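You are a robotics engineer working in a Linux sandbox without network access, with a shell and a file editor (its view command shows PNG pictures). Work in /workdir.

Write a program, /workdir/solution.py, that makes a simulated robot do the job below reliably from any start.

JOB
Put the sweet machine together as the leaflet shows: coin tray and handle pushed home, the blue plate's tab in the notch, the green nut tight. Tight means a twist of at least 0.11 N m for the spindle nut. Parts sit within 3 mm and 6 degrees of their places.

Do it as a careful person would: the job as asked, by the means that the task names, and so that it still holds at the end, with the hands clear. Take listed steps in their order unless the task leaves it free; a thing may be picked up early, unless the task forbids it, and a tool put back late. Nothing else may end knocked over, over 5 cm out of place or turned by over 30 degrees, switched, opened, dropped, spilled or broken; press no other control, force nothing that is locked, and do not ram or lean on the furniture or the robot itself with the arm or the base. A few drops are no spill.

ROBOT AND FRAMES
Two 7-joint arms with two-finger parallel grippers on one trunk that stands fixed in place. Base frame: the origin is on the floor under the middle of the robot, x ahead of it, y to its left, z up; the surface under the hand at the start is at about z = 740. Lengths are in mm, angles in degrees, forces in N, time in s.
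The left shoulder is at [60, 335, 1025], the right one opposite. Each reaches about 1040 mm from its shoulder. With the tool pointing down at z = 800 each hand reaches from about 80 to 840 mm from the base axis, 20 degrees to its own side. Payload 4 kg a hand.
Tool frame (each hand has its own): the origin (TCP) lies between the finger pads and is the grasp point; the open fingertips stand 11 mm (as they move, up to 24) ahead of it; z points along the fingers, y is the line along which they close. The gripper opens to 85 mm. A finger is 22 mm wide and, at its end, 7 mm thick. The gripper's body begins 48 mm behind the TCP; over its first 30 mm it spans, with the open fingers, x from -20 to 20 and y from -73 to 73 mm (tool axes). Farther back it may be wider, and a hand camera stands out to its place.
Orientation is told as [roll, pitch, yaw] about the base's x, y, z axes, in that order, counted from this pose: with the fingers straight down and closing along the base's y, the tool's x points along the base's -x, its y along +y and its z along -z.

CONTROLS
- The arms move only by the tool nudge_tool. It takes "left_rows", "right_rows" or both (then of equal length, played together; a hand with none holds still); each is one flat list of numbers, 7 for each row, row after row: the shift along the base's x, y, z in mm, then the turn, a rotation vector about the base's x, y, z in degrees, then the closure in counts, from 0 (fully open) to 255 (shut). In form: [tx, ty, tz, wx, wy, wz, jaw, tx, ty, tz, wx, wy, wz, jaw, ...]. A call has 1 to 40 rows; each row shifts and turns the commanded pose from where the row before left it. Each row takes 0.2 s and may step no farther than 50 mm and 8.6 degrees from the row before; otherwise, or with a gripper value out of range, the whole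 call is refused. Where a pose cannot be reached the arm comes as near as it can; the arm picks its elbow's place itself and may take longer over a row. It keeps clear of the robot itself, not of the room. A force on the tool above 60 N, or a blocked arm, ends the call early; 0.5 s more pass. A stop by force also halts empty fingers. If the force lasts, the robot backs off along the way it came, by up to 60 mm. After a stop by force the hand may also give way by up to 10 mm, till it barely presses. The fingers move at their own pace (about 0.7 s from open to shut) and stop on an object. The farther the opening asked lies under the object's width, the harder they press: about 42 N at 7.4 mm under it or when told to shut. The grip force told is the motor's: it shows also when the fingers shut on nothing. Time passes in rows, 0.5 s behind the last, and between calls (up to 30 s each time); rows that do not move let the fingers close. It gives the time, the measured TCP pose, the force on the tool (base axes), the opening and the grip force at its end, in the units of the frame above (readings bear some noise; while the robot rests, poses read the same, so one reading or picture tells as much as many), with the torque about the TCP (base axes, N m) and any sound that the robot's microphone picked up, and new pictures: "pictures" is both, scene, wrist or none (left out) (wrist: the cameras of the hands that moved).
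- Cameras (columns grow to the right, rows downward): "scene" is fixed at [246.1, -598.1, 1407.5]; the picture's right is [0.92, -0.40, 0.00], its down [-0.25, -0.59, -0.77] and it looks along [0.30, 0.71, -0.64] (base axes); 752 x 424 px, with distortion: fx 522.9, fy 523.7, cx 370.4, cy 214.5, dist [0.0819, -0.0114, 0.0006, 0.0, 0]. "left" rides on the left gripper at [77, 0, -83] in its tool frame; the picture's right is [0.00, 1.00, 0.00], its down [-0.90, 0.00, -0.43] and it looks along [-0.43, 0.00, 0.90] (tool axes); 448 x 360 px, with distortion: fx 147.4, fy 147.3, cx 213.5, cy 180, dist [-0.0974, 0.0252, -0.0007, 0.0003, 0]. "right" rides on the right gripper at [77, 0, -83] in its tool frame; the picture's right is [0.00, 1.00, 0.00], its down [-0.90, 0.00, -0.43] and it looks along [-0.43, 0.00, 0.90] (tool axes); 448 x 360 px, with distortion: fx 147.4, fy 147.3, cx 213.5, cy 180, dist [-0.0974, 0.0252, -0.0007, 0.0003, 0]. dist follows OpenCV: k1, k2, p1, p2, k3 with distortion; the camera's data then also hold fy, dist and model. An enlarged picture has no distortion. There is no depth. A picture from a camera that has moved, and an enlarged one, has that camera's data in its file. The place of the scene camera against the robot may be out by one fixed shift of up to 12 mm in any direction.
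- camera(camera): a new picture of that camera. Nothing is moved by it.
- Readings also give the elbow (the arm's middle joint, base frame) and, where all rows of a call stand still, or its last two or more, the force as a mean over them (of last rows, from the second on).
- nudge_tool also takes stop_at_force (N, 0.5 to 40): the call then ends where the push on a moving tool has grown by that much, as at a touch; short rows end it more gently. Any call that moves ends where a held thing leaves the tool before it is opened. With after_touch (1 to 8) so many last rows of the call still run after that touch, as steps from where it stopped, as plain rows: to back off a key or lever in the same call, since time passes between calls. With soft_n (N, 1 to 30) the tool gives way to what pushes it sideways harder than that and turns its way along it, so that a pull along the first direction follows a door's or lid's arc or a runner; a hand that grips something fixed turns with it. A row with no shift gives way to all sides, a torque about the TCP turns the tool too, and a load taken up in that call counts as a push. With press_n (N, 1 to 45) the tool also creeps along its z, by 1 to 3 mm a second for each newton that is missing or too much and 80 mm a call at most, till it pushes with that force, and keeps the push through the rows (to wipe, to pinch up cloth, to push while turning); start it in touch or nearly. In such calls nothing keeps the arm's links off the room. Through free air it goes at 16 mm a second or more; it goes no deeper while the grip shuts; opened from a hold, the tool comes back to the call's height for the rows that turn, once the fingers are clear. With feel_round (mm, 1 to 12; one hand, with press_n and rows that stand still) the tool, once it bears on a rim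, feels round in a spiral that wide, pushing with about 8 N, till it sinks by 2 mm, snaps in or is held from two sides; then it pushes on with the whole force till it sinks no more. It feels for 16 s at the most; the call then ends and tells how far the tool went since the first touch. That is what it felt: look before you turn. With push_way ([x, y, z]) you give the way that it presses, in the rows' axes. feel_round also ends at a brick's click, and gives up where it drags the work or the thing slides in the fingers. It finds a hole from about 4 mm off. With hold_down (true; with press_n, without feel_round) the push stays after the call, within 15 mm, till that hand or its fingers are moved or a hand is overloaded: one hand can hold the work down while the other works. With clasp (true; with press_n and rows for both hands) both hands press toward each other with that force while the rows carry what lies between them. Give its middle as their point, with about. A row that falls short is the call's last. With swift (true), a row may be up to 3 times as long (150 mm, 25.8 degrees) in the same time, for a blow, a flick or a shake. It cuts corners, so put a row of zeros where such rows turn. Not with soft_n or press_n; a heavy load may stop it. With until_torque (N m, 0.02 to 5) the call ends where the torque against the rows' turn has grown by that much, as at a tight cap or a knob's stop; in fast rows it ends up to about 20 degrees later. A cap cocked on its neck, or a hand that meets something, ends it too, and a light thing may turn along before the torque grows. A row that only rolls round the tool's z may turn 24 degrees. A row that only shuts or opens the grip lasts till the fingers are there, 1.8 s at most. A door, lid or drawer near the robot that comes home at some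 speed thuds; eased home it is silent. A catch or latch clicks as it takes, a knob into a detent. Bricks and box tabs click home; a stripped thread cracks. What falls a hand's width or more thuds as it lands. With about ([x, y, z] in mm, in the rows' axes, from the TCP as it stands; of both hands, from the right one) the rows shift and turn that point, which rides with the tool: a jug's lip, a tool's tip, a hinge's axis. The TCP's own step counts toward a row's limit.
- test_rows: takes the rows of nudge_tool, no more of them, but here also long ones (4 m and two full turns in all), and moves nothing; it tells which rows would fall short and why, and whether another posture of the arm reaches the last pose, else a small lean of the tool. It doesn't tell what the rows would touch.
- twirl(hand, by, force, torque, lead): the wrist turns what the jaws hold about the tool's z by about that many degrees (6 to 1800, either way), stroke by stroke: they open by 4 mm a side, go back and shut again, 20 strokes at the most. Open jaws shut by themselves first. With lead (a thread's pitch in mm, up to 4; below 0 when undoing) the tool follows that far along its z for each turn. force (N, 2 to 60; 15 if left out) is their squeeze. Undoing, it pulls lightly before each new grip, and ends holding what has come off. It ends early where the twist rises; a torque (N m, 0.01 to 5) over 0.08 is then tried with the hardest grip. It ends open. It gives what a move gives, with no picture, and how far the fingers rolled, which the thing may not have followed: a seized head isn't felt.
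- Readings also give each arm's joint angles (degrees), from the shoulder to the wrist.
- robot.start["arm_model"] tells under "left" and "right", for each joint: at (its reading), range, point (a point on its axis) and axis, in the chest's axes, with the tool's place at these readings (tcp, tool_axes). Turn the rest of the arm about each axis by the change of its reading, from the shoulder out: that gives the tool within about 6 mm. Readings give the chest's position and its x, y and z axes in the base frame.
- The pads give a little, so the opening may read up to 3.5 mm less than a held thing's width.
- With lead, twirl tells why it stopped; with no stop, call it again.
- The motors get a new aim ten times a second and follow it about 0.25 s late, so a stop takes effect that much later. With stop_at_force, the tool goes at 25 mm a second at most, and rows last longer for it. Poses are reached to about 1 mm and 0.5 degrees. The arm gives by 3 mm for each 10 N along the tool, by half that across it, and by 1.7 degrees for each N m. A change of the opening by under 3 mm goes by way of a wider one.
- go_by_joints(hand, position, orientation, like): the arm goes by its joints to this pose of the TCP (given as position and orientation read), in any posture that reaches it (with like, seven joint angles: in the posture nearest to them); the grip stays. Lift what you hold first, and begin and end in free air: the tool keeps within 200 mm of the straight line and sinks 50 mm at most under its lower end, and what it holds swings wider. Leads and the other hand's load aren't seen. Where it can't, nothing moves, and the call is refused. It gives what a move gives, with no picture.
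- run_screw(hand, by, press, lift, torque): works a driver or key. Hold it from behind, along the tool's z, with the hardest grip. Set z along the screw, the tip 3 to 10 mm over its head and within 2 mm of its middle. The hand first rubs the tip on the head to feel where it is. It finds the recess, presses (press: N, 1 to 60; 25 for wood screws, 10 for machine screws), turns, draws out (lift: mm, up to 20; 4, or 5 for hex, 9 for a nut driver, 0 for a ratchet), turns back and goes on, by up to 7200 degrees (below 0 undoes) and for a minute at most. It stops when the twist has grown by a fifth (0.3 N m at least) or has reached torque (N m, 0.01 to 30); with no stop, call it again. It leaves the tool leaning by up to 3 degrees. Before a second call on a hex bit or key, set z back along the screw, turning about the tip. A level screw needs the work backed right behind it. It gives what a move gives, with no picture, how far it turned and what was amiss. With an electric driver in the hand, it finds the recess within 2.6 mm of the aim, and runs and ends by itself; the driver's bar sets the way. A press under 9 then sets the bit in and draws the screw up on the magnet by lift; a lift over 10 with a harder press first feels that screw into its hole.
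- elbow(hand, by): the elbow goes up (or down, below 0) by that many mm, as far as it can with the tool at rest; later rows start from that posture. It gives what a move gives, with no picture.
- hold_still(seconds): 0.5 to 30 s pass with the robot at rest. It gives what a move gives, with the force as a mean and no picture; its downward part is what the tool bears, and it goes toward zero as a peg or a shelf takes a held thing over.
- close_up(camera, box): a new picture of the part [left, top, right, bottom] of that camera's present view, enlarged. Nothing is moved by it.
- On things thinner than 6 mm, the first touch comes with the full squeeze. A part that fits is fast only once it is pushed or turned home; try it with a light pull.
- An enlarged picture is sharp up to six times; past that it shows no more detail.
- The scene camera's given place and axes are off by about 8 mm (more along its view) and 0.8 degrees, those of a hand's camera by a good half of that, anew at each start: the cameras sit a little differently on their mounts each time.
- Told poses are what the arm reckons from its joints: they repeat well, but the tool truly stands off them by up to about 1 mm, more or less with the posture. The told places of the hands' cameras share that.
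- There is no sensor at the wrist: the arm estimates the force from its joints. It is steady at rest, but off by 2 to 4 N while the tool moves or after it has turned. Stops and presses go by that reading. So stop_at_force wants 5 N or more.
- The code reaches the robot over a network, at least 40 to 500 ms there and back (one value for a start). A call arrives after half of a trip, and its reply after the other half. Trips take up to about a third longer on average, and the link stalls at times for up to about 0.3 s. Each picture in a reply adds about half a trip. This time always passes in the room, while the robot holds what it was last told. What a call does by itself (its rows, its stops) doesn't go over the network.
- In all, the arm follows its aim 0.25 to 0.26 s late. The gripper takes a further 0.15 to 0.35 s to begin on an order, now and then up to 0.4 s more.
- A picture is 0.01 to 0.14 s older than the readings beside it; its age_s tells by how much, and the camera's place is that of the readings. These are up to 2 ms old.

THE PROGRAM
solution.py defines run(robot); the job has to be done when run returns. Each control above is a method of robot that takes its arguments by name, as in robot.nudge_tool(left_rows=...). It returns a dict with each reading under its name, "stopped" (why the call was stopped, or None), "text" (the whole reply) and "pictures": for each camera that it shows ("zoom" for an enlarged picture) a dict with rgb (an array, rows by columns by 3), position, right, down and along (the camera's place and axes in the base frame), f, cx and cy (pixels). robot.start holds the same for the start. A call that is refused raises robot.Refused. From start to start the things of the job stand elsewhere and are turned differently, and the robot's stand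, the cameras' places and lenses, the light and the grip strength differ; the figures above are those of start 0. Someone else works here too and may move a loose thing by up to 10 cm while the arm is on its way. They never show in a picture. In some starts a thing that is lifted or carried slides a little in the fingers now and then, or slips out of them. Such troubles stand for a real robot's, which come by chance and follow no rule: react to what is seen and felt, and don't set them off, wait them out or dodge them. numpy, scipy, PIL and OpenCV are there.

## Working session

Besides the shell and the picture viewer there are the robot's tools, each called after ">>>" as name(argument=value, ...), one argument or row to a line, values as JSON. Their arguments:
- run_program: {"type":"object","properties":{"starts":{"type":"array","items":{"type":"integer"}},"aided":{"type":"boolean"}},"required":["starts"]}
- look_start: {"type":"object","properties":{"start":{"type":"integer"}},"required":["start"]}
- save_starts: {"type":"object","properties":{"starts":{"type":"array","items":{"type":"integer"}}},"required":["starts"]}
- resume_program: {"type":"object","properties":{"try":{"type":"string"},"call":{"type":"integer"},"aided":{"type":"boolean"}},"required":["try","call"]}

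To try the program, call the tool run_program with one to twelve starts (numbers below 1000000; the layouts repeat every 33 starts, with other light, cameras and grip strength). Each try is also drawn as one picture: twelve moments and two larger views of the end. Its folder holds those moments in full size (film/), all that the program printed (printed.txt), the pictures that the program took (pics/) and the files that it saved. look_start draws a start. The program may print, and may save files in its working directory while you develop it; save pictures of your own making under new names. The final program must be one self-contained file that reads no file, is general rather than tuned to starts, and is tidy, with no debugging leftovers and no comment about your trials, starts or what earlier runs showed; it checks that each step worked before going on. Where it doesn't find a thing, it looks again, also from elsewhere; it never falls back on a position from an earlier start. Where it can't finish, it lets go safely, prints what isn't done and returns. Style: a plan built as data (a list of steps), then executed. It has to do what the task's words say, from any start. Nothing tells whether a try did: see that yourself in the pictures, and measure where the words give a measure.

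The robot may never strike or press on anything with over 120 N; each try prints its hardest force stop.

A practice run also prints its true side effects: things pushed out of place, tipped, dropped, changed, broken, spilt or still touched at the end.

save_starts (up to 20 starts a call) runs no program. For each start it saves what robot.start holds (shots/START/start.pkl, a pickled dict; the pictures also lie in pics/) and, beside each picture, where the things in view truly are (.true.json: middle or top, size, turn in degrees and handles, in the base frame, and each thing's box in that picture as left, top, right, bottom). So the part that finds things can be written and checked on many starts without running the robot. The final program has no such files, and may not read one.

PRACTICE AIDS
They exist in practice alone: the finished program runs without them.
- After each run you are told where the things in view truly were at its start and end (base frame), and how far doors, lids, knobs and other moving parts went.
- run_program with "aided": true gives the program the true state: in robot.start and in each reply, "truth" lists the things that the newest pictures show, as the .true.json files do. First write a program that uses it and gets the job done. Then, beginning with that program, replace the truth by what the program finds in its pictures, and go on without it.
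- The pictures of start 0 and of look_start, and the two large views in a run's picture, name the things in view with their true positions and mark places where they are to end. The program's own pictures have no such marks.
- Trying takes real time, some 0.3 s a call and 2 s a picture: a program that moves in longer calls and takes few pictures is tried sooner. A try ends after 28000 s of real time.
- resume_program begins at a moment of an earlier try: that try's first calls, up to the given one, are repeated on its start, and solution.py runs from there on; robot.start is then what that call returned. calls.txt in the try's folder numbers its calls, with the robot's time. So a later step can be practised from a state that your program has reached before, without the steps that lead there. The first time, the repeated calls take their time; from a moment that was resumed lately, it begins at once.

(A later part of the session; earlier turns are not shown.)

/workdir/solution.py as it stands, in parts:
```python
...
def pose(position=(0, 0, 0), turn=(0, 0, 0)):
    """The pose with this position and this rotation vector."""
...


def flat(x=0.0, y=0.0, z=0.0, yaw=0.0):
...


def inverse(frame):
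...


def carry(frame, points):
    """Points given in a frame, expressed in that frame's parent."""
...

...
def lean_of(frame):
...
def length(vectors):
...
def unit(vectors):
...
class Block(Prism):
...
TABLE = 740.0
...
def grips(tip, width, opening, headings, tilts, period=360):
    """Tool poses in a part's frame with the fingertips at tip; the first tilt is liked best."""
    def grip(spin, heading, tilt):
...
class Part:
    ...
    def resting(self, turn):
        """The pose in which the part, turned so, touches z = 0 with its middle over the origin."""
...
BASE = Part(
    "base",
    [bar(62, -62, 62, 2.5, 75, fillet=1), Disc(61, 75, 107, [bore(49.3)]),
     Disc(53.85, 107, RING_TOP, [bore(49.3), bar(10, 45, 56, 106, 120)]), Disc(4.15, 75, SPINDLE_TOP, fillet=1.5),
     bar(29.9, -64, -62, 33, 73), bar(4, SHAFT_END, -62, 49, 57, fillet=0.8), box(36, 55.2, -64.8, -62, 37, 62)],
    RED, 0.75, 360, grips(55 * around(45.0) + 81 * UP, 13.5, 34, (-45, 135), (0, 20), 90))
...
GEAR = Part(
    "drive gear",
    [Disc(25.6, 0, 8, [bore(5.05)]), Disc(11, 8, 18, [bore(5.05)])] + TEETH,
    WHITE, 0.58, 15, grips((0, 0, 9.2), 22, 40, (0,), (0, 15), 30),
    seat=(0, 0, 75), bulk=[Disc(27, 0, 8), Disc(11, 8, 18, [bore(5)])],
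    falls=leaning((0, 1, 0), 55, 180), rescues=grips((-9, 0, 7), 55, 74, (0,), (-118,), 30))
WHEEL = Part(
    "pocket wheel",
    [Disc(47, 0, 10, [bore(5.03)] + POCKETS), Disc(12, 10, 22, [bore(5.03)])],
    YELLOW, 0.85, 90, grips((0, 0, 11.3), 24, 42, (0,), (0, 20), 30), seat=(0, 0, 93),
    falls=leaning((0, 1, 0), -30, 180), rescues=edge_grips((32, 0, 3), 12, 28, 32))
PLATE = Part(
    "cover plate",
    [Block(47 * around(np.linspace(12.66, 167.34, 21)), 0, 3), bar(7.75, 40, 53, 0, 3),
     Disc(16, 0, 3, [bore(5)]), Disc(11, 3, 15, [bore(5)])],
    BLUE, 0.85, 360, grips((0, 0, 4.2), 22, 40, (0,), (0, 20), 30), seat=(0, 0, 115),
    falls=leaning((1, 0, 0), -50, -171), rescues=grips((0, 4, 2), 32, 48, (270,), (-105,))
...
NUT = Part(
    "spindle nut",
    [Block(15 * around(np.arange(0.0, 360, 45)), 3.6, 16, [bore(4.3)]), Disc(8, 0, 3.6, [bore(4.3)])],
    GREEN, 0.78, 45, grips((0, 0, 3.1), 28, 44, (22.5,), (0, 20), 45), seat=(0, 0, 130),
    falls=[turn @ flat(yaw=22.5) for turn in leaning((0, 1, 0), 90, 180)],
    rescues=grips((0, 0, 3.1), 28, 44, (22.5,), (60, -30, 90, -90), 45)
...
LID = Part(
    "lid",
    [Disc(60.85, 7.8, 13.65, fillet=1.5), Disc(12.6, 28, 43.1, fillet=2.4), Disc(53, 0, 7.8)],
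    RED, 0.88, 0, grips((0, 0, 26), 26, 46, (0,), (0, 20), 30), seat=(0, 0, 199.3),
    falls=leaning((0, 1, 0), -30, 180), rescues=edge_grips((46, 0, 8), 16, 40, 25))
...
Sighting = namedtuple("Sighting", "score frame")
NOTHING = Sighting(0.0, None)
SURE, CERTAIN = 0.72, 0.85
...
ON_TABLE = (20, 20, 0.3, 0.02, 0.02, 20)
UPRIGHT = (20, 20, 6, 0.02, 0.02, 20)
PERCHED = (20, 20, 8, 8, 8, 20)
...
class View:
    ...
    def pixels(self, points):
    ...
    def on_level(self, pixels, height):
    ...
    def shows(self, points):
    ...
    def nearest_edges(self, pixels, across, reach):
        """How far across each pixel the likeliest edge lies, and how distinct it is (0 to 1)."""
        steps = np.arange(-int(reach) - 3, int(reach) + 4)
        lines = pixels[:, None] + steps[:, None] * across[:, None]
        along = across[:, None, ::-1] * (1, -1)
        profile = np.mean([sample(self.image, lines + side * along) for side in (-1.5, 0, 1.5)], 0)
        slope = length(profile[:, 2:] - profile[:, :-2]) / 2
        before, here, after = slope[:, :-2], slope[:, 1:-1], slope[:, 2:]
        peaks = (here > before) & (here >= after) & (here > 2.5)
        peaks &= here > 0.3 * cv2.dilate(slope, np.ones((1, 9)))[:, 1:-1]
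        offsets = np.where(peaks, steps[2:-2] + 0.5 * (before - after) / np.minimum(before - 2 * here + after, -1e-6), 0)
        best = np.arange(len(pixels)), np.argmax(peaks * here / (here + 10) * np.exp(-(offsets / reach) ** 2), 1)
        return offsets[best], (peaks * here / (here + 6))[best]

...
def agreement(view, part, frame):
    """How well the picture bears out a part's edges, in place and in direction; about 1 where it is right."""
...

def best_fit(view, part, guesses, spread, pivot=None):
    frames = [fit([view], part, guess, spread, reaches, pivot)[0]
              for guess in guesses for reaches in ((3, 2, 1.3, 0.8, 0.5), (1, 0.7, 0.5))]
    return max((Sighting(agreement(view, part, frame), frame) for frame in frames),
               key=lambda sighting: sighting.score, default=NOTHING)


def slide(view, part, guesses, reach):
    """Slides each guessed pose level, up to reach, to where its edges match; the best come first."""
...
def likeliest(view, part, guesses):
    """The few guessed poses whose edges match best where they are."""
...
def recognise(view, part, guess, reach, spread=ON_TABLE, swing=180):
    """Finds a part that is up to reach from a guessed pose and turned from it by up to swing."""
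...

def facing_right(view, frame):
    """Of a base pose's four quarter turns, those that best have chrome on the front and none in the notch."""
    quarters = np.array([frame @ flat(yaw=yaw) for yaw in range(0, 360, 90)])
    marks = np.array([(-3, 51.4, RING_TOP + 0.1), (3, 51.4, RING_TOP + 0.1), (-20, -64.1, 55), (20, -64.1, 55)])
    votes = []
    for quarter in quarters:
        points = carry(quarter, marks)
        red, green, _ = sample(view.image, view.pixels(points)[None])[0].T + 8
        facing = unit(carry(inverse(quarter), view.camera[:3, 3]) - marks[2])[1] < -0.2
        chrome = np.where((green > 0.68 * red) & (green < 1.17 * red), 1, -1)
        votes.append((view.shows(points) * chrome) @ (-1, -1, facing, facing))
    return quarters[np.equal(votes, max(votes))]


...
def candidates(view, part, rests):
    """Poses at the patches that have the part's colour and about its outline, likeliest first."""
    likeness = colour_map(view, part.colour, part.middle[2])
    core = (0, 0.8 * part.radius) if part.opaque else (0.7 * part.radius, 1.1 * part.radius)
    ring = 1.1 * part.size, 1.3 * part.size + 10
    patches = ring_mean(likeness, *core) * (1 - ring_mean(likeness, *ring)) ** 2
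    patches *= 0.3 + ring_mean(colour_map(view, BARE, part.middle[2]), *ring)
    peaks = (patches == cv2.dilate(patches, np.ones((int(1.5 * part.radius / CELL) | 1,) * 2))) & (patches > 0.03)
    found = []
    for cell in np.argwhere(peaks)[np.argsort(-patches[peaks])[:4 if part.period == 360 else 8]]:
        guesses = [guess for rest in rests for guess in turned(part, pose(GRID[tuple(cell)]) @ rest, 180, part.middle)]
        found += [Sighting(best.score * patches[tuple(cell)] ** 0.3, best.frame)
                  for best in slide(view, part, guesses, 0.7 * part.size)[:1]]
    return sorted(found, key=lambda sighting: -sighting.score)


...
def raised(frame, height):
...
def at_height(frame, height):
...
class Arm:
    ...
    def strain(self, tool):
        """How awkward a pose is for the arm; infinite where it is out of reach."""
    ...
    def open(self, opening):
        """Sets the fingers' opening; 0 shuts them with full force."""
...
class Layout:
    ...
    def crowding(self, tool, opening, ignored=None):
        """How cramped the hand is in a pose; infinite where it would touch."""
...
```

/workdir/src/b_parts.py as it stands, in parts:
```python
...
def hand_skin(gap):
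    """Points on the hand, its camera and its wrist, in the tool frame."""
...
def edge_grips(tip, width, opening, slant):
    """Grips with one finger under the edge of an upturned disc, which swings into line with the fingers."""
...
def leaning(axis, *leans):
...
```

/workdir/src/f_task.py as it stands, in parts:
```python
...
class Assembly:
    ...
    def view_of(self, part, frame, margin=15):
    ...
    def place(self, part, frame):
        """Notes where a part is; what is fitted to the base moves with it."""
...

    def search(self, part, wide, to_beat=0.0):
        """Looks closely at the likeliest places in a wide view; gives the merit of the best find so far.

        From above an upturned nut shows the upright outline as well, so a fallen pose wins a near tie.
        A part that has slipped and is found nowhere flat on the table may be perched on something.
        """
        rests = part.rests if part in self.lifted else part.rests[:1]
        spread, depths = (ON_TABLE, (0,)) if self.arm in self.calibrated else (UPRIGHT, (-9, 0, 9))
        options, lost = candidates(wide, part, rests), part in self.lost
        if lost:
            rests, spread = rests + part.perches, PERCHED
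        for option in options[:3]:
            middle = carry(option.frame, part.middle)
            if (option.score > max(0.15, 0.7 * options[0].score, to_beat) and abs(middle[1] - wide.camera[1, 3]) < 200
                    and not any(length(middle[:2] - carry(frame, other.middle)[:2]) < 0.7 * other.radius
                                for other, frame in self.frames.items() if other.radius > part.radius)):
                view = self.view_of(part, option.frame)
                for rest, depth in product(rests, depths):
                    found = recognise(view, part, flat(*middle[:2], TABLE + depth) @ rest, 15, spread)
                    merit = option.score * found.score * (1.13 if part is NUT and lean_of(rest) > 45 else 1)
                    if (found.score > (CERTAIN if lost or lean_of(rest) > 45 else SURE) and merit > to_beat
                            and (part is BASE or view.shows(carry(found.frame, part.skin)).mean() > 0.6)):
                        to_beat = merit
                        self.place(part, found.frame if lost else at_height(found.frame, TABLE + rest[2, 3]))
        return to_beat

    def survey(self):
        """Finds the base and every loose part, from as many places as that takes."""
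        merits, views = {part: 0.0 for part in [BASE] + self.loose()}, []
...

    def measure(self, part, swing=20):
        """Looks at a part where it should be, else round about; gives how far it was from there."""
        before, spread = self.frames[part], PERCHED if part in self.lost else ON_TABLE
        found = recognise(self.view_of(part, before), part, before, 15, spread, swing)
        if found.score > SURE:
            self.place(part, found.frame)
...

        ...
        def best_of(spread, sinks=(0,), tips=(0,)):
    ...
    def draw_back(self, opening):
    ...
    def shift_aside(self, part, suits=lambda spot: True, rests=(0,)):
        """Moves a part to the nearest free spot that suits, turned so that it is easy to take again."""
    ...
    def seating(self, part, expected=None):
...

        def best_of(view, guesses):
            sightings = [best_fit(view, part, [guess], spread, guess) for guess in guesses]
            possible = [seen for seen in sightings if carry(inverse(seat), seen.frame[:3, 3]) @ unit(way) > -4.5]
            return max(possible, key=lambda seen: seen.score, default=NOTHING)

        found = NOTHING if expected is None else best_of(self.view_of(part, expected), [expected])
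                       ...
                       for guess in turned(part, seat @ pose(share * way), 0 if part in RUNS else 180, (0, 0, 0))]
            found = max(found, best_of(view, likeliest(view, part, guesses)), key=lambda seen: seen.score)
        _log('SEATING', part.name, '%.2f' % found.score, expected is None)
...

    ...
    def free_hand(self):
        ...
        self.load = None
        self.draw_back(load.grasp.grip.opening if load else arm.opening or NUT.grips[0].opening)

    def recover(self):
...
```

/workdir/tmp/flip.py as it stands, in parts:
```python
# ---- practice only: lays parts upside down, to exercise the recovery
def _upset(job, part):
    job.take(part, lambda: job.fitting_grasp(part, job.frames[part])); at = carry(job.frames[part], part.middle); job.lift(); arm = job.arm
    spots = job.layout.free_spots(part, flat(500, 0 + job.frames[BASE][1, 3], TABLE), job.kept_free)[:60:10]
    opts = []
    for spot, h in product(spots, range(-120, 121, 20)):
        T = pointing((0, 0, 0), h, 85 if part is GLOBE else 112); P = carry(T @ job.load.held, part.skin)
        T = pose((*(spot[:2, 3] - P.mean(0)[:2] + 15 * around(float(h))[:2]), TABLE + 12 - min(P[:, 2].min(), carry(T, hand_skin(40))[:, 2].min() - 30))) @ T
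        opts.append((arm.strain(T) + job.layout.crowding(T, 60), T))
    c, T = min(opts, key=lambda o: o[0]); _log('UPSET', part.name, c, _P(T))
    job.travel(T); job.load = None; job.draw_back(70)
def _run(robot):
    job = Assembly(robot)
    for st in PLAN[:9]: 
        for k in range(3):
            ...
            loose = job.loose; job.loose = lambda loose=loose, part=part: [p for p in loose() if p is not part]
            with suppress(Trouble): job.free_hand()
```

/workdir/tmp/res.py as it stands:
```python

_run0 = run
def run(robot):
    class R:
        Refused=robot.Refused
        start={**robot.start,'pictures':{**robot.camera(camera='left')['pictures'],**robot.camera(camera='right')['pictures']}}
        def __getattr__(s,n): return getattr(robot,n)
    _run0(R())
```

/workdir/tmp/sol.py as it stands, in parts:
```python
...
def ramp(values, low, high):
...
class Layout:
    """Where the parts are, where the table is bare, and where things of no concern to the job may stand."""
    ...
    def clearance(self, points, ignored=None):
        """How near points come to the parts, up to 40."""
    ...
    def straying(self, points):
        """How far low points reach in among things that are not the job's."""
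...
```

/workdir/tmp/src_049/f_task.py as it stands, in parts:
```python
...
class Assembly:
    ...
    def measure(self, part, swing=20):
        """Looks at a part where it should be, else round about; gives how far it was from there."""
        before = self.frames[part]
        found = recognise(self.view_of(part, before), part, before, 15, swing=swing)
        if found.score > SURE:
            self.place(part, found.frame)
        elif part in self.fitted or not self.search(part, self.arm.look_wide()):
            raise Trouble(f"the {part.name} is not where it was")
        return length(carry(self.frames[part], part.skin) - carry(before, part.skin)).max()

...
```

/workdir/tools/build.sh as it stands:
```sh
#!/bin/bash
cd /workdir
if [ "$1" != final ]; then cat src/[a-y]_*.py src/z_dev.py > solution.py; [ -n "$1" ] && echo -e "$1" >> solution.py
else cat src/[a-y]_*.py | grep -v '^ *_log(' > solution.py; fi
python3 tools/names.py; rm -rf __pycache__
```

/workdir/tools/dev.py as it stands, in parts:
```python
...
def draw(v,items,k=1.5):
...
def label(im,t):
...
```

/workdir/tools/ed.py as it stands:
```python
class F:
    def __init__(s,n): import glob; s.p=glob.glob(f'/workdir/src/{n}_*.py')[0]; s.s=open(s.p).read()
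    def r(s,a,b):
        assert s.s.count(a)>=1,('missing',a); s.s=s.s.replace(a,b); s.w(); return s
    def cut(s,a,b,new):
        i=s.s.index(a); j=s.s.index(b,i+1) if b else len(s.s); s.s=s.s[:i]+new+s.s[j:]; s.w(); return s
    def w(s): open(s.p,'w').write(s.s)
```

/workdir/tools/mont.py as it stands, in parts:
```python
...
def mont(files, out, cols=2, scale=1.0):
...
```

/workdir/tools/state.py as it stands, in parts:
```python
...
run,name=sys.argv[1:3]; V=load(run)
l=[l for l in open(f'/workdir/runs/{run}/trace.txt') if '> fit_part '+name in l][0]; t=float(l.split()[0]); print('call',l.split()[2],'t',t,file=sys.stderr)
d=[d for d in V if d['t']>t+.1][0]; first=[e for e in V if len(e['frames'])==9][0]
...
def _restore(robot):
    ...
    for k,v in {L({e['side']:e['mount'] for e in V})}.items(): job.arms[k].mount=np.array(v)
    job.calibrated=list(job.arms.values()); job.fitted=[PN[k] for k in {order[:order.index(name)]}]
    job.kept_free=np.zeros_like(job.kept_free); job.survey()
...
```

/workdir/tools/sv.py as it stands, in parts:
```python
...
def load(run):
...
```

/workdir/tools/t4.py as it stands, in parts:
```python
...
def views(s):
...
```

```bash
cd /workdir; cat > /tmp/e.py <<'EOF'
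from ed import F
F('c').r('''def facing_right(view, frame):''','''def recognise_perched(view, part, guesses, swing=180):
    """Finds a part that may lie tilted on something, though never in the table; so free a fit counts a little less."""
    found = best(recognise(view, part, guess, 15, PERCHED, swing) for guess in guesses)
    if found.score < CERTAIN:
        return NOTHING
    middle, sunk = carry(found.frame, part.middle), max(TABLE - carry(found.frame, part.skin)[:, 2].min(), 0)
    return Sighting(0.9 * found.score, pose(view.on_level(view.pixels(middle), middle[2] + sunk) - middle) @ found.frame)


def facing_right(view, frame):''')
c=F('c')
c.r('''def best_fit(view''','''def best(sightings):
    return max(sightings, key=lambda sighting: sighting.score, default=NOTHING)


def best_fit(view''')
c.r('''    return max((Sighting(agreement(view, part, frame), frame) for frame in frames),
               key=lambda sighting: sighting.score, default=NOTHING)''','''    return best(Sighting(agreement(view, part, frame), frame) for frame in frames)''')
c.r('''        best = np.arange(len(pixels)), np.argmax(peaks * here / (here + 10) * np.exp(-(offsets / reach) ** 2), 1)
        return offsets[best], (peaks * here / (here + 6))[best]''','''        chosen = np.arange(len(pixels)), np.argmax(peaks * here / (here + 10) * np.exp(-(offsets / reach) ** 2), 1)
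        return offsets[chosen], (peaks * here / (here + 6))[chosen]''')
c.r('''        found += [Sighting(best.score * patches[tuple(cell)] ** 0.3, best.frame)
                  for best in slide(''','''        found += [Sighting(first.score * patches[tuple(cell)] ** 0.3, first.frame)
                  for first in slide(''')
s=open('/workdir/src/f_task.py').read()
a=s.index('    def search'); z=s.index('    def survey')
s=s[:a]+'''    def sightings(self, view, part, spot, rests):
        """The ways in which a part may lie at a spot, as far as a view bears them out.

        From above an upturned nut shows the upright outline as well, so there a fallen pose wins a near tie.
        A part that was lifted and has since been missed may be perched on something.
        """
        spread, depths = (ON_TABLE, (0,)) if self.arm in self.calibrated else (UPRIGHT, (-9, 0, 9))
        for rest, depth in product(rests, depths):
            (score, frame), fallen = recognise(view, part, raised(spot, depth) @ rest, 15, spread), lean_of(rest) > 1
            if score > (CERTAIN if fallen else SURE):
                yield Sighting(score * (1.13 if fallen and part is NUT else 1), at_height(frame, TABLE + rest[2, 3]))
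        if part in self.lost:
            yield recognise_perched(view, part, [spot @ perch for perch in part.perches])

    def search(self, part, wide, to_beat=0.0):
        """Looks closely at the likeliest places in a wide view; gives the merit of the best find so far."""
        rests = part.rests if part in self.lifted else part.rests[:1]
        options = candidates(wide, part, rests)
        for option in options[:3]:
            middle = carry(option.frame, part.middle)
            if (option.score > max(0.15, 0.7 * options[0].score, to_beat) and abs(middle[1] - wide.camera[1, 3]) < 200
                    and not any(length(middle[:2] - carry(frame, other.middle)[:2]) < 0.7 * other.radius
                                for other, frame in self.frames.items()
                                if other.radius > part.radius and part not in self.lost)):
                view = self.view_of(part, option.frame)
                for score, frame in self.sightings(view, part, flat(*middle[:2], TABLE), rests):
                    if option.score * score > to_beat and (part is BASE or view.shows(carry(frame, part.skin)).mean() > 0.6):
                        to_beat = option.score * score
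                        self.place(part, frame)
        return to_beat

'''+s[z:]
open('/workdir/src/f_task.py','w').write(s)
f=F('f')
f.r('''                                for other, frame in self.frames.items()
                                if other.radius > part.radius and part not in self.lost)):''','''                                for other, frame in self.frames.items() if other.radius > part.radius)):''')
f.r('''        before, spread = self.frames[part], PERCHED if part in self.lost else ON_TABLE
        found = recognise(self.view_of(part, before), part, before, 15, spread, swing)
''','''        before = self.frames[part]
        view = self.view_of(part, before)
        found = recognise(view, part, before, 15, swing=swing)
        if part in self.lost:
            found = best([found, recognise_perched(view, part, [before], swing)])
''')
f.r('''            possible = [seen for seen in sightings if carry(inverse(seat), seen.frame[:3, 3]) @ unit(way) > -4.5]
            return max(possible, key=lambda seen: seen.score, default=NOTHING)
''','''            return best(seen for seen in sightings if carry(inverse(seat), seen.frame[:3, 3]) @ unit(way) > -4.5)
''')
f.r("found = max(found, best_of(view, likeliest(view, part, guesses)), key=lambda seen: seen.score)","found = best([found, best_of(view, likeliest(view, part, guesses))])")
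f.r('''        self.draw_back(load.grasp.grip.opening if load else arm.opening or NUT.grips[0].opening)
''','''        with suppress(Trouble):
            self.draw_back(load.grasp.grip.opening if load else arm.opening or NUT.grips[0].opening)
''')
EOF
cd tools; PYTHONPATH=.:$PYTHONPATH python3 /tmp/e.py; cd ..; python3 - <<'EOF'
s=open('/workdir/tmp/flip.py').read()
a=s.index('def _upset'); z=s.index('def _run')
s=s[:a]+'''def _upset(job, part):
    old = part.grips, part.rests
    z, w = {GEAR: (11, 22), WHEEL: (13, 24), PLATE: (8, 22), LID: (30, 26)}[part]
    part.grips = grips((0, 1, z), w, 80, (90,), (62,), 360 if part is PLATE else 30)
    part.rests = old[1] + [flat(yaw=y) @ part.resting(pose(turn=(-120, 0, 0))) for y in (0, 180)]
    S = job.survey; job.survey = lambda: None
    try:
        if part is PLATE:
            g = part.grips; part.grips = old[0]; part.rests.append(flat(yaw=90) @ old[1][0])
            job.shift_aside(part, lambda spot: min(a.strain(spot @ g[0].tool) for a in job.arms.values()) + job.layout.crowding(spot @ g[0].tool, 80, part) < 3, [len(part.rests) - 1]); part.grips = g
        job.shift_aside(part, rests=[len(old[1]), len(old[1]) + 1])
    finally: part.grips, part.rests = old; del job.survey
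'''+s[z:]
open('/workdir/tmp/flip.py','w').write(s)
EOF
tools/build.sh; (echo "FLIP=[GEAR,WHEEL,PLATE,LID]"; cat tmp/flip.py) >> solution.py; python3 -c "import solution"
```

```text
(no output)
```

>>> run_program(
  starts=[99,106],
  aided=true,
)

```text
start 99: the program ran to its end; ended at 782 s after 454 calls; force stops 0; side effects: none; picture: runs/056_start99/film.png
truly, at the start (base frame, mm): sweet machine base middle [608.0, -18.0, 813.0], turned -98.0 degrees; coin tray middle [410.0, -74.0, 753.0], turned -112.0 degrees; wing handle middle [452.0, 34.0, 748.0], turned -26.0 degrees; drive gear middle [385.0, 124.0, 749.0], turned -126.0 degrees; pocket wheel middle [512.0, 133.0, 751.0], turned -75.0 degrees; cover plate middle [510.0, -204.0, 747.0], turned -109.0 degrees; sweet machine globe middle [656.0, 162.0, 790.0], turned -91.0 degrees; sweet machine lid middle [636.0, -172.0, 761.0], turned -178.0 degrees; spindle nut middle [427.0, -208.0, 748.0], turned -76.0 degrees; square post middle [540.0, 280.0, 841.0], turned -90.0 degrees; square post middle [620.0, 280.0, 841.0], turned -90.0 degrees; brass thumb nut middle [435.0, 250.0, 748.0], turned 90.0 degrees; brass thumb nut middle [400.0, 310.0, 748.0], turned 90.0 degrees; post block middle [580.0, 280.0, 754.0], turned -90.0 degrees; small soy sauce bottle middle [585.0, -360.0, 801.0], turned 3.0 degrees; bottle cap middle [482.0, -380.0, 749.0], turned 90.0 degrees
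truly, at the end (base frame, mm): sweet machine base middle [608.0, -18.0, 813.0], turned -98.0 degrees; coin tray middle [585.0, -15.0, 758.0], turned -98.0 degrees; wing handle middle [538.0, -9.0, 792.0], turned -98.0 degrees; drive gear middle [617.0, -19.0, 824.0], turned -133.0 degrees; pocket wheel middle [618.0, -18.0, 844.0], turned -97.0 degrees; cover plate middle [636.0, -21.0, 862.0], turned -98.0 degrees; sweet machine globe middle [656.0, 162.0, 790.0], turned -91.0 degrees; sweet machine lid middle [643.0, -188.0, 764.0], turned -139.0 degrees; spindle nut middle [427.0, -208.0, 748.0], turned -76.0 degrees; small cooking oil bottle middle [585.0, -435.0, 801.0], turned -16.0 degrees; bottle cap middle [482.0, -500.0, 749.0], turned 90.0 degrees; bottle cap middle [494.0, -440.0, 749.0], turned 90.0 degrees; square post middle [540.0, 280.0, 841.0], turned -90.0 degrees; bottle cap middle [494.0, -560.0, 749.0], turned 90.0 degrees; small soy sauce bottle middle [585.0, -360.0, 801.0], turned 3.0 degrees; bottle cap middle [482.0, -380.0, 749.0], turned 90.0 degrees
upset drive gear no room to move the drive gear to
drive gear lean 0; OK
pocket wheel lean 180; OK
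upset cover plate the cover plate is not firm in the fingers
cover plate lean 0; OK
found no lid
lid lean 31; OK
t 780.0 real 993 views 136

start 106: the program ran to its end; ended at 754 s after 406 calls; force stops 0; side effects: refill fish tipped; refill vinegar was pushed out of place; refill fish was pushed out of place; picture: runs/056_start106/film.png
truly, at the start (base frame, mm): sweet machine base middle [675.0, -70.0, 813.0], turned -90.0 degrees; coin tray middle [460.0, -16.0, 753.0], turned -171.0 degrees; wing handle middle [572.0, -177.0, 748.0], turned -87.0 degrees; drive gear middle [407.0, 112.0, 749.0], turned -3.0 degrees; pocket wheel middle [520.0, 109.0, 751.0], turned -95.0 degrees; cover plate middle [554.0, -274.0, 747.0], turned 75.0 degrees; sweet machine globe middle [700.0, 101.0, 790.0], turned 27.0 degrees; sweet machine lid middle [693.0, -247.0, 761.0], turned -92.0 degrees; spindle nut middle [503.0, -142.0, 748.0], turned -74.0 degrees; square post middle [590.0, 230.0, 841.0], turned -90.0 degrees; small soy sauce bottle middle [635.0, -410.0, 801.0], turned 3.0 degrees; bottle cap middle [532.0, -430.0, 749.0], turned 90.0 degrees; brass thumb nut middle [485.0, 200.0, 748.0], turned 90.0 degrees; brass thumb nut middle [450.0, 260.0, 748.0], turned 90.0 degrees; square post middle [670.0, 230.0, 841.0], turned -90.0 degrees; small fish sauce bottle middle [710.0, -410.0, 801.0], turned 10.0 degrees
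truly, at the end (base frame, mm): sweet machine base middle [675.0, -70.0, 813.0], turned -90.0 degrees; coin tray middle [652.0, -71.0, 758.0], turned -90.0 degrees; wing handle middle [605.0, -70.0, 792.0], turned -90.0 degrees; drive gear middle [684.0, -70.0, 824.0], turned -5.0 degrees; pocket wheel middle [685.0, -70.0, 844.0], turned -90.0 degrees; cover plate middle [703.0, -71.0, 862.0], turned -92.0 degrees; sweet machine globe middle [700.0, 101.0, 790.0], turned 27.0 degrees; sweet machine lid middle [702.0, -231.0, 764.0], turned 179.0 degrees; spindle nut middle [503.0, -142.0, 748.0], turned -74.0 degrees; square post middle [590.0, 230.0, 841.0], turned -90.0 degrees; bottle cap middle [544.0, -490.0, 749.0], turned 90.0 degrees; bottle cap middle [532.0, -550.0, 749.0], turned 90.0 degrees; bottle cap middle [532.0, -430.0, 749.0], turned 90.0 degrees; small cooking oil bottle middle [635.0, -486.0, 801.0], turned -16.0 degrees; small soy sauce bottle middle [634.0, -408.0, 801.0], turned 2.0 degrees; bottle cap middle [544.0, -610.0, 749.0], turned 90.0 degrees
upset drive gear no room to move the drive gear to
drive gear lean 0; OK
pocket wheel lean 180; OK
upset cover plate the cover plate is not firm in the fingers
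cover plate lean 0; OK
found no lid
lid lean 45; OK
t 751.8 real 964 views 127
```

```bash
cd /workdir; for r in 056_start99 056_start106; do grep "FIT.* lid" runs/$r/trace.txt | tail -60 | sort -k7 -r | head -1 | tr -s ' '; grep "FIT.* lid" runs/$r/trace.txt | tail -60 | grep " h-\?[0-9]" | sort -k7 -r | head -1| tr -s ' '; done; cd tools; cat > stray.py <<'EOF'
from sv import *
for run in sorted(sum([glob.glob(f'/workdir/runs/{r}*/views.pkl') for r in sys.argv[1:]],[])):
    D=pickle.load(open(run,'rb')); L=Layout([]); L.bare_depth,L.strange_depth,L.strange=D['maps']
    s=[(L.straying(carry(raised(d['tool'],-55),hand_skin(round(d['gap'])))),180-lean_of(d['tool']),d['fits'][0][0]) for d in D['views'] if d['fits'] and d['tool'][2,3]<960]
    print(run.split('/')[3][-8:],'%.0f t%.0f %s'%max(s),end=' | ')
EOF
python3 stray.py 047 048 049 050 051 056; v1=$(grep "FIT.* lid" ../runs/056_start99/trace.txt | tail -60 | sort -k7 -r | head -1 | awk '{print substr($5,2)}'); v2=$(grep "FIT.* lid" ../runs/056_start106/trace.txt | tail -60 | sort -k7 -r | head -1 | awk '{print substr($5,2)}'); python3 sv.py raw 056_start99 $v1 056_start106 $v2
```

```text
 412.8 647 246 FIT v74 lid 1.08 [636.6 -172.4 740.3] y-1.0 l0.0 n1 TRUE d[0.6 -0.4] y-178 l0 z740
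 762.7 981 447 FIT v132 lid 0.63 [647.9 -182.6 791.2] h174.5 t28.4 n1 TRUE d[4.9 5.4] y-139 l149 z704
 264.0 383 148 FIT v52 lid 1.10 [695.6 -245.6 740.5] y-1.4 l0.0 n1 TRUE d[2.6 1.4] y-92 l0 z740
 735.0 954 399 FIT v123 lid 0.85 [706.2 -217.0 784.1] h174.0 t31.7 n1 TRUE d[4.2 14.0] y179 l149 z709
_start49 33 t38 coin tray | _start50 12 t15 drive gear | _start51 12 t1 cover plate | _start52 6 t0 pocket wheel | _start66 10 t0 cover plate | _start67 37 t0 cover plate | _start68 6 t0 drive gear | _start69 34 t1 cover plate | _start70 56 t38 coin tray | _start71 10 t0 drive gear | _start49 31 t38 coin tray | _start72 9 t0 cover plate | _start73 27 t0 spindle nut | _start74 1 t20 lid | _start75 9 t0 drive gear | _start76 1 t20 lid | _start74 1 t0 drive gear | _start77 8 t20 cover plate | _start78 2 t15 globe | _start79 8 t0 drive gear | _start80 1 t20 lid | _start81 31 t0 coin tray | _start82 27 t38 coin tray | _start83 2 t15 drive gear | _start84 33 t1 spindle nut | _start85 5 t0 base | _start83 145 t78 globe | _start83 1 t20 lid | start106 26 t0 cover plate | _start99 0 t62 pocket wheel | 
```

View /workdir/tmp/a.png

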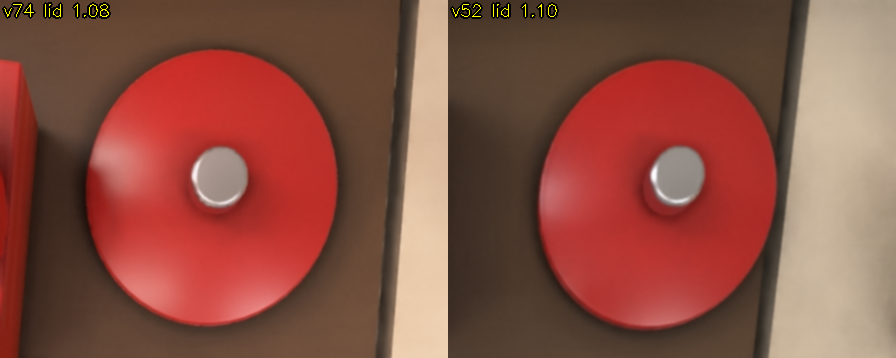

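```bash
cd /workdir/tools; cat > /tmp/t.py <<'EOF'
from sv import *
ims=[]
for run,i in (('056_start99',132),('056_start106',123)):
    d=load(run)[i]; v=view(d); ims.append(draw(v,[],1))
    up=max([f for f in d['fits'] if f[2] is not None and lean_of(f[2])<90],key=lambda f:f[1]); dn=max([f for f in d['fits'] if f[2] is not None and lean_of(f[2])>90],key=lambda f:f[1])
    ims.append(label(draw(v,[(LID,dn[2])],1),'down %.2f l%.0f up %.2f l%.0f'%(dn[1],lean_of(dn[2]),up[1],lean_of(up[2]))))
mont(ims,'/workdir/tmp/a.png',4,1)
EOF
PYTHONPATH=.:$PYTHONPATH python3 /tmp/t.py
```

```text
(no output)
```

View /workdir/tmp/a.png

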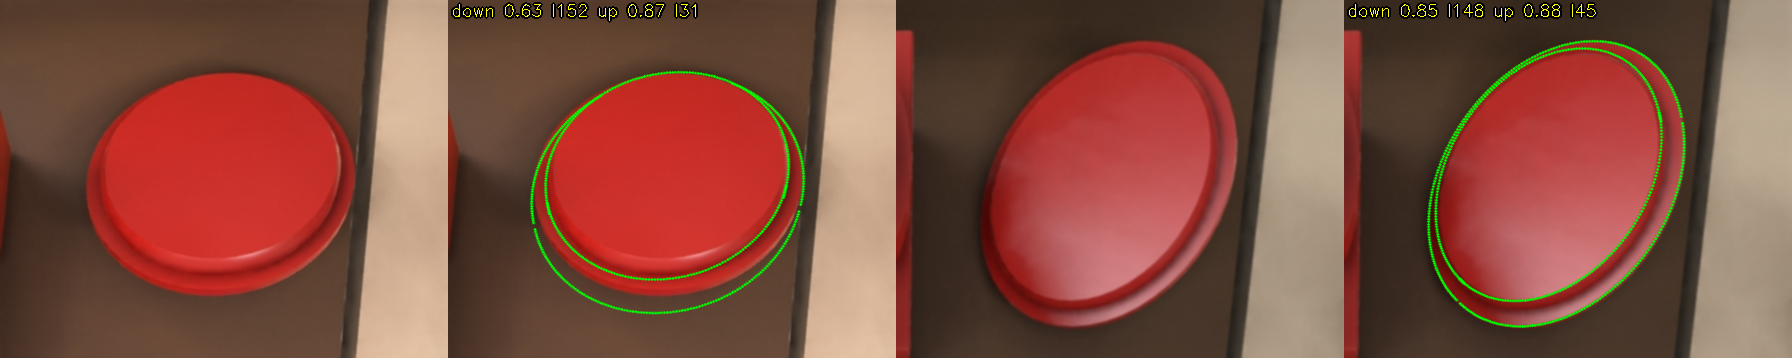

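```bash
cd /workdir; cat > /tmp/e.py <<'EOF'
from ed import F
F('b').r("falls=leaning((0, 1, 0), -30, 180), rescues=edge_grips((46, 0, 8), 16, 40, 25))","falls=leaning((0, 1, 0), -30, 149), rescues=edge_grips((44, 0, 8), 18, 40, 5))")
F('c').r("180 if 45 < lean_of(frame) < 135 else","180 if 5 < lean_of(frame) < 175 else")
F('e').r('''        """How cramped the hand is in a pose; infinite where it would touch."""
        points = carry(tool, hand_skin(opening))
        room = self.clearance(points, ignored)
        if room < 1.5 or points[:, 2].min() < TABLE - 1:
            return np.inf
        return 3 * ramp(room, 15, 0) ** 2 + self.straying(points) / 20
''','''        """How cramped the hand is in a pose; infinite where it would touch, or lie low among strange things."""
        points = carry(tool, hand_skin(opening))
        room, straying = self.clearance(points, ignored), self.straying(points)
        if room < 1.5 or points[:, 2].min() < TABLE - 1 or (lean_of(tool) < 135 and straying > 20):
            return np.inf
        return 3 * ramp(room, 15, 0) ** 2 + straying / 20
''')
EOF
cd tools; PYTHONPATH=.:$PYTHONPATH python3 /tmp/e.py; cd ..; sed -i "s/if '> fit_part '+name in l\]\[0\]/if '> fit_part '+name in l or (name=='lid' and '> take lid' in l)][0]/; s/order\[:order.index(name)\]/[k for k in order[:order.index(name)] if d['frames'].get(k,np.eye(4)*0)[2,3]>743]/" tools/state.py; grep -A45 "> take lid" runs/056_start99/trace.txt | grep -m1 "> recover"; tools/mk.sh 056_start99 lid LID "job.fit_part=lambda P:job.stand_up(P)"
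```

```text
 700.6  904  403 > recover
```

```bash
cd /workdir && ls && wc -l src/*.py && tail -30 solution.py | head -60 && cat tools/build.sh && cat tools/mk.sh
```

```text
exp
pics
runs
shots
solution.py
src
start0
tmp
tools
  237 src/a_geom.py
  164 src/b_parts.py
  276 src/c_vision.py
  157 src/d_arm.py
  178 src/e_plan.py
  623 src/f_task.py
   81 src/z_dev.py
 1716 total
def _restore(robot):
    job=Assembly(robot); PN={p.name:p for p in PARTS}
    job.frames.update({PN[k]:np.array(v) for k,v in {'base': [[-0.128343, 0.99173, 0.000192, 618.214805], [-0.99173, -0.128343, -0.00012, -18.430159], [-9.5e-05, -0.000205, 1.0, 740.500073], [0.0, 0.0, 0.0, 1.0]], 'lid': [[0.999986, 0.005307, -1.7e-05, 637.050798], [-0.005307, 0.999986, -1.8e-05, -172.072627], [1.7e-05, 1.8e-05, 1.0, 740.0], [0.0, 0.0, 0.0, 1.0]], 'spindle nut': [[0.970983, -0.239148, 5e-06, 427.676672], [0.239148, 0.970983, 2e-06, -207.70482], [-5e-06, -1e-06, 1.0, 740.0], [0.0, 0.0, 0.0, 1.0]], 'globe': [[0.999969, -0.007841, -0.000151, 656.281081], [0.007841, 0.999969, -0.000334, 162.42774], [0.000154, 0.000332, 1.0, 740.0], [0.0, 0.0, 0.0, 1.0]], 'coin tray': [[-0.129247, 0.991611, -0.001783, 587.13232], [-0.991612, -0.129246, 0.000515, -14.33732], [0.00028, 0.001834, 0.999998, 745.765109], [0.0, 0.0, 0.0, 1.0]], 'wing handle': [[-0.127282, 0.991866, -0.000653, 539.054452], [-0.991866, -0.127282, 0.00039, -8.573956], [0.000304, 0.000698, 1.0, 785.530023], [0.0, 0.0, 0.0, 1.0]], 'drive gear': [[0.990776, 0.135484, -0.002524, 618.037717], [-0.135476, 0.990776, 0.002974, -18.345139], [0.002903, -0.002604, 0.999992, 815.424893], [0.0, 0.0, 0.0, 1.0]], 'pocket wheel': [[0.992922, 0.118766, 0.000841, 618.449796], [-0.118769, 0.992908, 0.005218, -18.138013], [-0.000216, -0.005281, 0.999986, 832.835267], [0.0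, 0.0, 0.0, 1.0]], 'cover plate': [[-0.121208, 0.991022, 0.056434, 618.139034], [-0.9926, -0.120589, -0.014266, -18.396679], [-0.007332, -0.057746, 0.998304, 856.220292], [0.0, 0.0, 0.0, 1.0]]}.items()})
    job.layout.work_area=cover(np.vstack([carry(np.array(v),PN[k].skin) for k,v in {'base': [[-0.133363, 0.991067, -1.2e-05, 623.09741], [-0.991067, -0.133363, -0.000849, -15.856048], [-0.000843, -0.000102, 1.0, 740.0], [0.0, 0.0, 0.0, 1.0]], 'lid': [[1.0, 0.000594, -9e-06, 642.080491], [-0.000594, 1.0, -2.5e-05, -168.815139], [9e-06, 2.5e-05, 1.0, 740.0], [0.0, 0.0, 0.0, 1.0]], 'cover plate': [[-0.323567, 0.946205, 1e-05, 498.41937], [-0.946205, -0.323567, -6e-06, -195.42774], [-2e-06, -1.1e-05, 1.0, 740.0], [0.0, 0.0, 0.0, 1.0]], 'coin tray': [[-0.366906, 0.930258, 7e-06, 413.917915], [-0.930258, -0.366906, -4e-06, -70.208116], [-1e-06, -8e-06, 1.0, 740.0], [0.0, 0.0, 0.0, 1.0]], 'spindle nut': [[0.970334, -0.241768, 4e-06, 432.895761], [0.241768, 0.970334, 2e-06, -204.589972], [-4e-06, -1e-06, 1.0, 740.0], [0.0, 0.0, 0.0, 1.0]], 'wing handle': [[0.903346, 0.428912, 4e-06, 456.87462], [-0.428912, 0.903346, 1e-06, 38.427148], [-3e-06, -3e-06, 1.0, 740.0], [0.0, 0.0, 0.0, 1.0]], 'globe': [[0.99999, 0.004412, -0.000224, 662.340801], [-0.004412, 0.99999, -5.6e-05, 159.701591], [0.000223, 5.6e-05, 1.0, 740.0], [0.0, 0.0, 0.0, 1.0]], 'pocket wheel': [[0.96629, -0.257456, -9e-06, 519.411153], [0.257456, 0.96629, 8e-06, 131.627123], [7e-06, -1.1e-05, 1.0, 740.0], [0.0, 0.0, 0.0, 1.0]], 'drive gear': [[0.999709, 0.024106, 9e-06, 392.253376], [-0.024106, 0.999709, 4e-06, 122.948442], [-9e-06, -4e-06, 1.0, 740.0], [0.0, 0.0, 0.0, 1.0]]}.items()]+[a.shoulder for a in job.arms.values()]))
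    for k,v in {'right': [[0.99999, -0.002127, 0.003882, 1.486608], [0.002122, 0.999997, 0.001341, 4.640119], [-0.003885, -0.001333, 0.999992, 0.974326], [0.0, 0.0, 0.0, 1.0]], 'left': [[0.999999, -0.001254, -0.000248, -2.613582], [0.001255, 0.999988, 0.004818, 4.580128], [0.000242, -0.004818, 0.999988, 1.199335], [0.0, 0.0, 0.0, 1.0]]}.items(): job.arms[k].mount=np.array(v)
    job.calibrated=list(job.arms.values()); job.fitted=[PN[k] for k in ['coin tray', 'wing handle', 'drive gear', 'pocket wheel', 'cover plate']]
    job.kept_free=np.zeros_like(job.kept_free); job.survey()
    return job

def _run(robot):
    global PLAN, Assembly, ATTEMPTS
    S=Assembly.survey; Assembly.survey=lambda s:None
    job=_restore(robot); Assembly.survey=S; P=LID
    job.arm=min(job.arms.values(),key=lambda a:abs(a.tool[1,3])); job.lifted={*job.fitted,P}; job.doubtful=P; job.frames.pop(P)
    def fail(job,state=[0]):
        state[0]+=1
        if state[0]==1: raise Trouble('slipped')
        job.fit_part(P)
    PLAN=[Step('test',fail,())]; ATTEMPTS=5
    job.fit_part=lambda P:job.stand_up(P)
    Assembly=lambda r:job
    _run1(robot)

_run0 = run
def run(robot):
    class R:
        Refused=robot.Refused
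        start={**robot.start,'pictures':{**robot.camera(camera='left')['pictures'],**robot.camera(camera='right')['pictures']}}
        def __getattr__(s,n): return getattr(robot,n)
    _run0(R())
#!/bin/bash
cd /workdir
if [ "$1" != final ]; then cat src/[a-y]_*.py src/z_dev.py > solution.py; [ -n "$1" ] && echo -e "$1" >> solution.py
else cat src/[a-y]_*.py | grep -v '^ *_log(' > solution.py; fi
python3 tools/names.py; rm -rf __pycache__
#!/bin/bash
# mk.sh RUN "part name" CONST [extra python]: a program that recovers that part and fits it
cd /workdir; tools/build.sh
(echo "_run1=_run"; python3 tools/state.py $1 "$2" 2>/dev/null; cat <<E2
def _run(robot):
    global PLAN, Assembly, ATTEMPTS
    S=Assembly.survey; Assembly.survey=lambda s:None
    job=_restore(robot); Assembly.survey=S; P=$3
    job.arm=min(job.arms.values(),key=lambda a:abs(a.tool[1,3])); job.lifted={*job.fitted,P}; job.doubtful=P; job.frames.pop(P)
    def fail(job,state=[0]):
        state[0]+=1
        if state[0]==1: raise Trouble('slipped')
        job.fit_part(P)
    PLAN=[Step('test',fail,())]; ATTEMPTS=5
    $4
    Assembly=lambda r:job
    _run1(robot)
E2
cat tmp/res.py) >> solution.py; python3 -c "import solution"
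grep LETGO runs/$1/trace.txt | tail -1 | awk '{print "call",$3+1}'
```

>>> resume_program(
  try="056_start99",
  call=403,
  aided=true,
)

```text
start 99: the program ran to its end; ended at 978 s after 132 calls; force stops 0; side effects: none; picture: runs/057_start99/film.png
truly, at the start (base frame, mm): sweet machine base middle [608.0, -18.0, 813.0], turned -98.0 degrees; coin tray middle [410.0, -74.0, 753.0], turned -112.0 degrees; wing handle middle [452.0, 34.0, 748.0], turned -26.0 degrees; drive gear middle [385.0, 124.0, 749.0], turned -126.0 degrees; pocket wheel middle [512.0, 133.0, 751.0], turned -75.0 degrees; cover plate middle [510.0, -204.0, 747.0], turned -109.0 degrees; sweet machine globe middle [656.0, 162.0, 790.0], turned -91.0 degrees; sweet machine lid middle [636.0, -172.0, 761.0], turned -178.0 degrees; spindle nut middle [427.0, -208.0, 748.0], turned -76.0 degrees; square post middle [540.0, 280.0, 841.0], turned -90.0 degrees; square post middle [620.0, 280.0, 841.0], turned -90.0 degrees; brass thumb nut middle [435.0, 250.0, 748.0], turned 90.0 degrees; brass thumb nut middle [400.0, 310.0, 748.0], turned 90.0 degrees; post block middle [580.0, 280.0, 754.0], turned -90.0 degrees; small soy sauce bottle middle [585.0, -360.0, 801.0], turned 3.0 degrees; bottle cap middle [482.0, -380.0, 749.0], turned 90.0 degrees
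truly, at the end (base frame, mm): sweet machine base middle [608.0, -18.0, 813.0], turned -98.0 degrees; coin tray middle [585.0, -15.0, 758.0], turned -98.0 degrees; wing handle middle [538.0, -9.0, 792.0], turned -98.0 degrees; pocket wheel middle [618.0, -18.0, 844.0], turned -97.0 degrees; cover plate middle [636.0, -21.0, 862.0], turned -98.0 degrees; sweet machine globe middle [656.0, 162.0, 790.0], turned -91.0 degrees; sweet machine lid middle [643.0, -188.0, 764.0], turned -139.0 degrees; spindle nut middle [427.0, -208.0, 748.0], turned -76.0 degrees; peg hook middle [467.0, 517.0, 769.0], turned -90.0 degrees; peg hook middle [467.0, 451.0, 769.0], turned -90.0 degrees; small cooking oil bottle middle [585.0, -435.0, 801.0], turned -16.0 degrees; bottle cap middle [482.0, -500.0, 749.0], turned 90.0 degrees; peg hook middle [467.0, 583.0, 769.0], turned -90.0 degrees; bottle cap middle [494.0, -440.0, 749.0], turned 90.0 degrees; hook rest middle [495.0, 550.0, 754.0], turned -90.0 degrees; bottle cap middle [494.0, -560.0, 749.0], turned 90.0 degrees
test: slipped
test: found no lid
test: the lid does not stay put
test: the lid is not firm in the fingers
test: the lid is not firm in the fingers
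Not done: test
t 978.0 real 649 views 44
```

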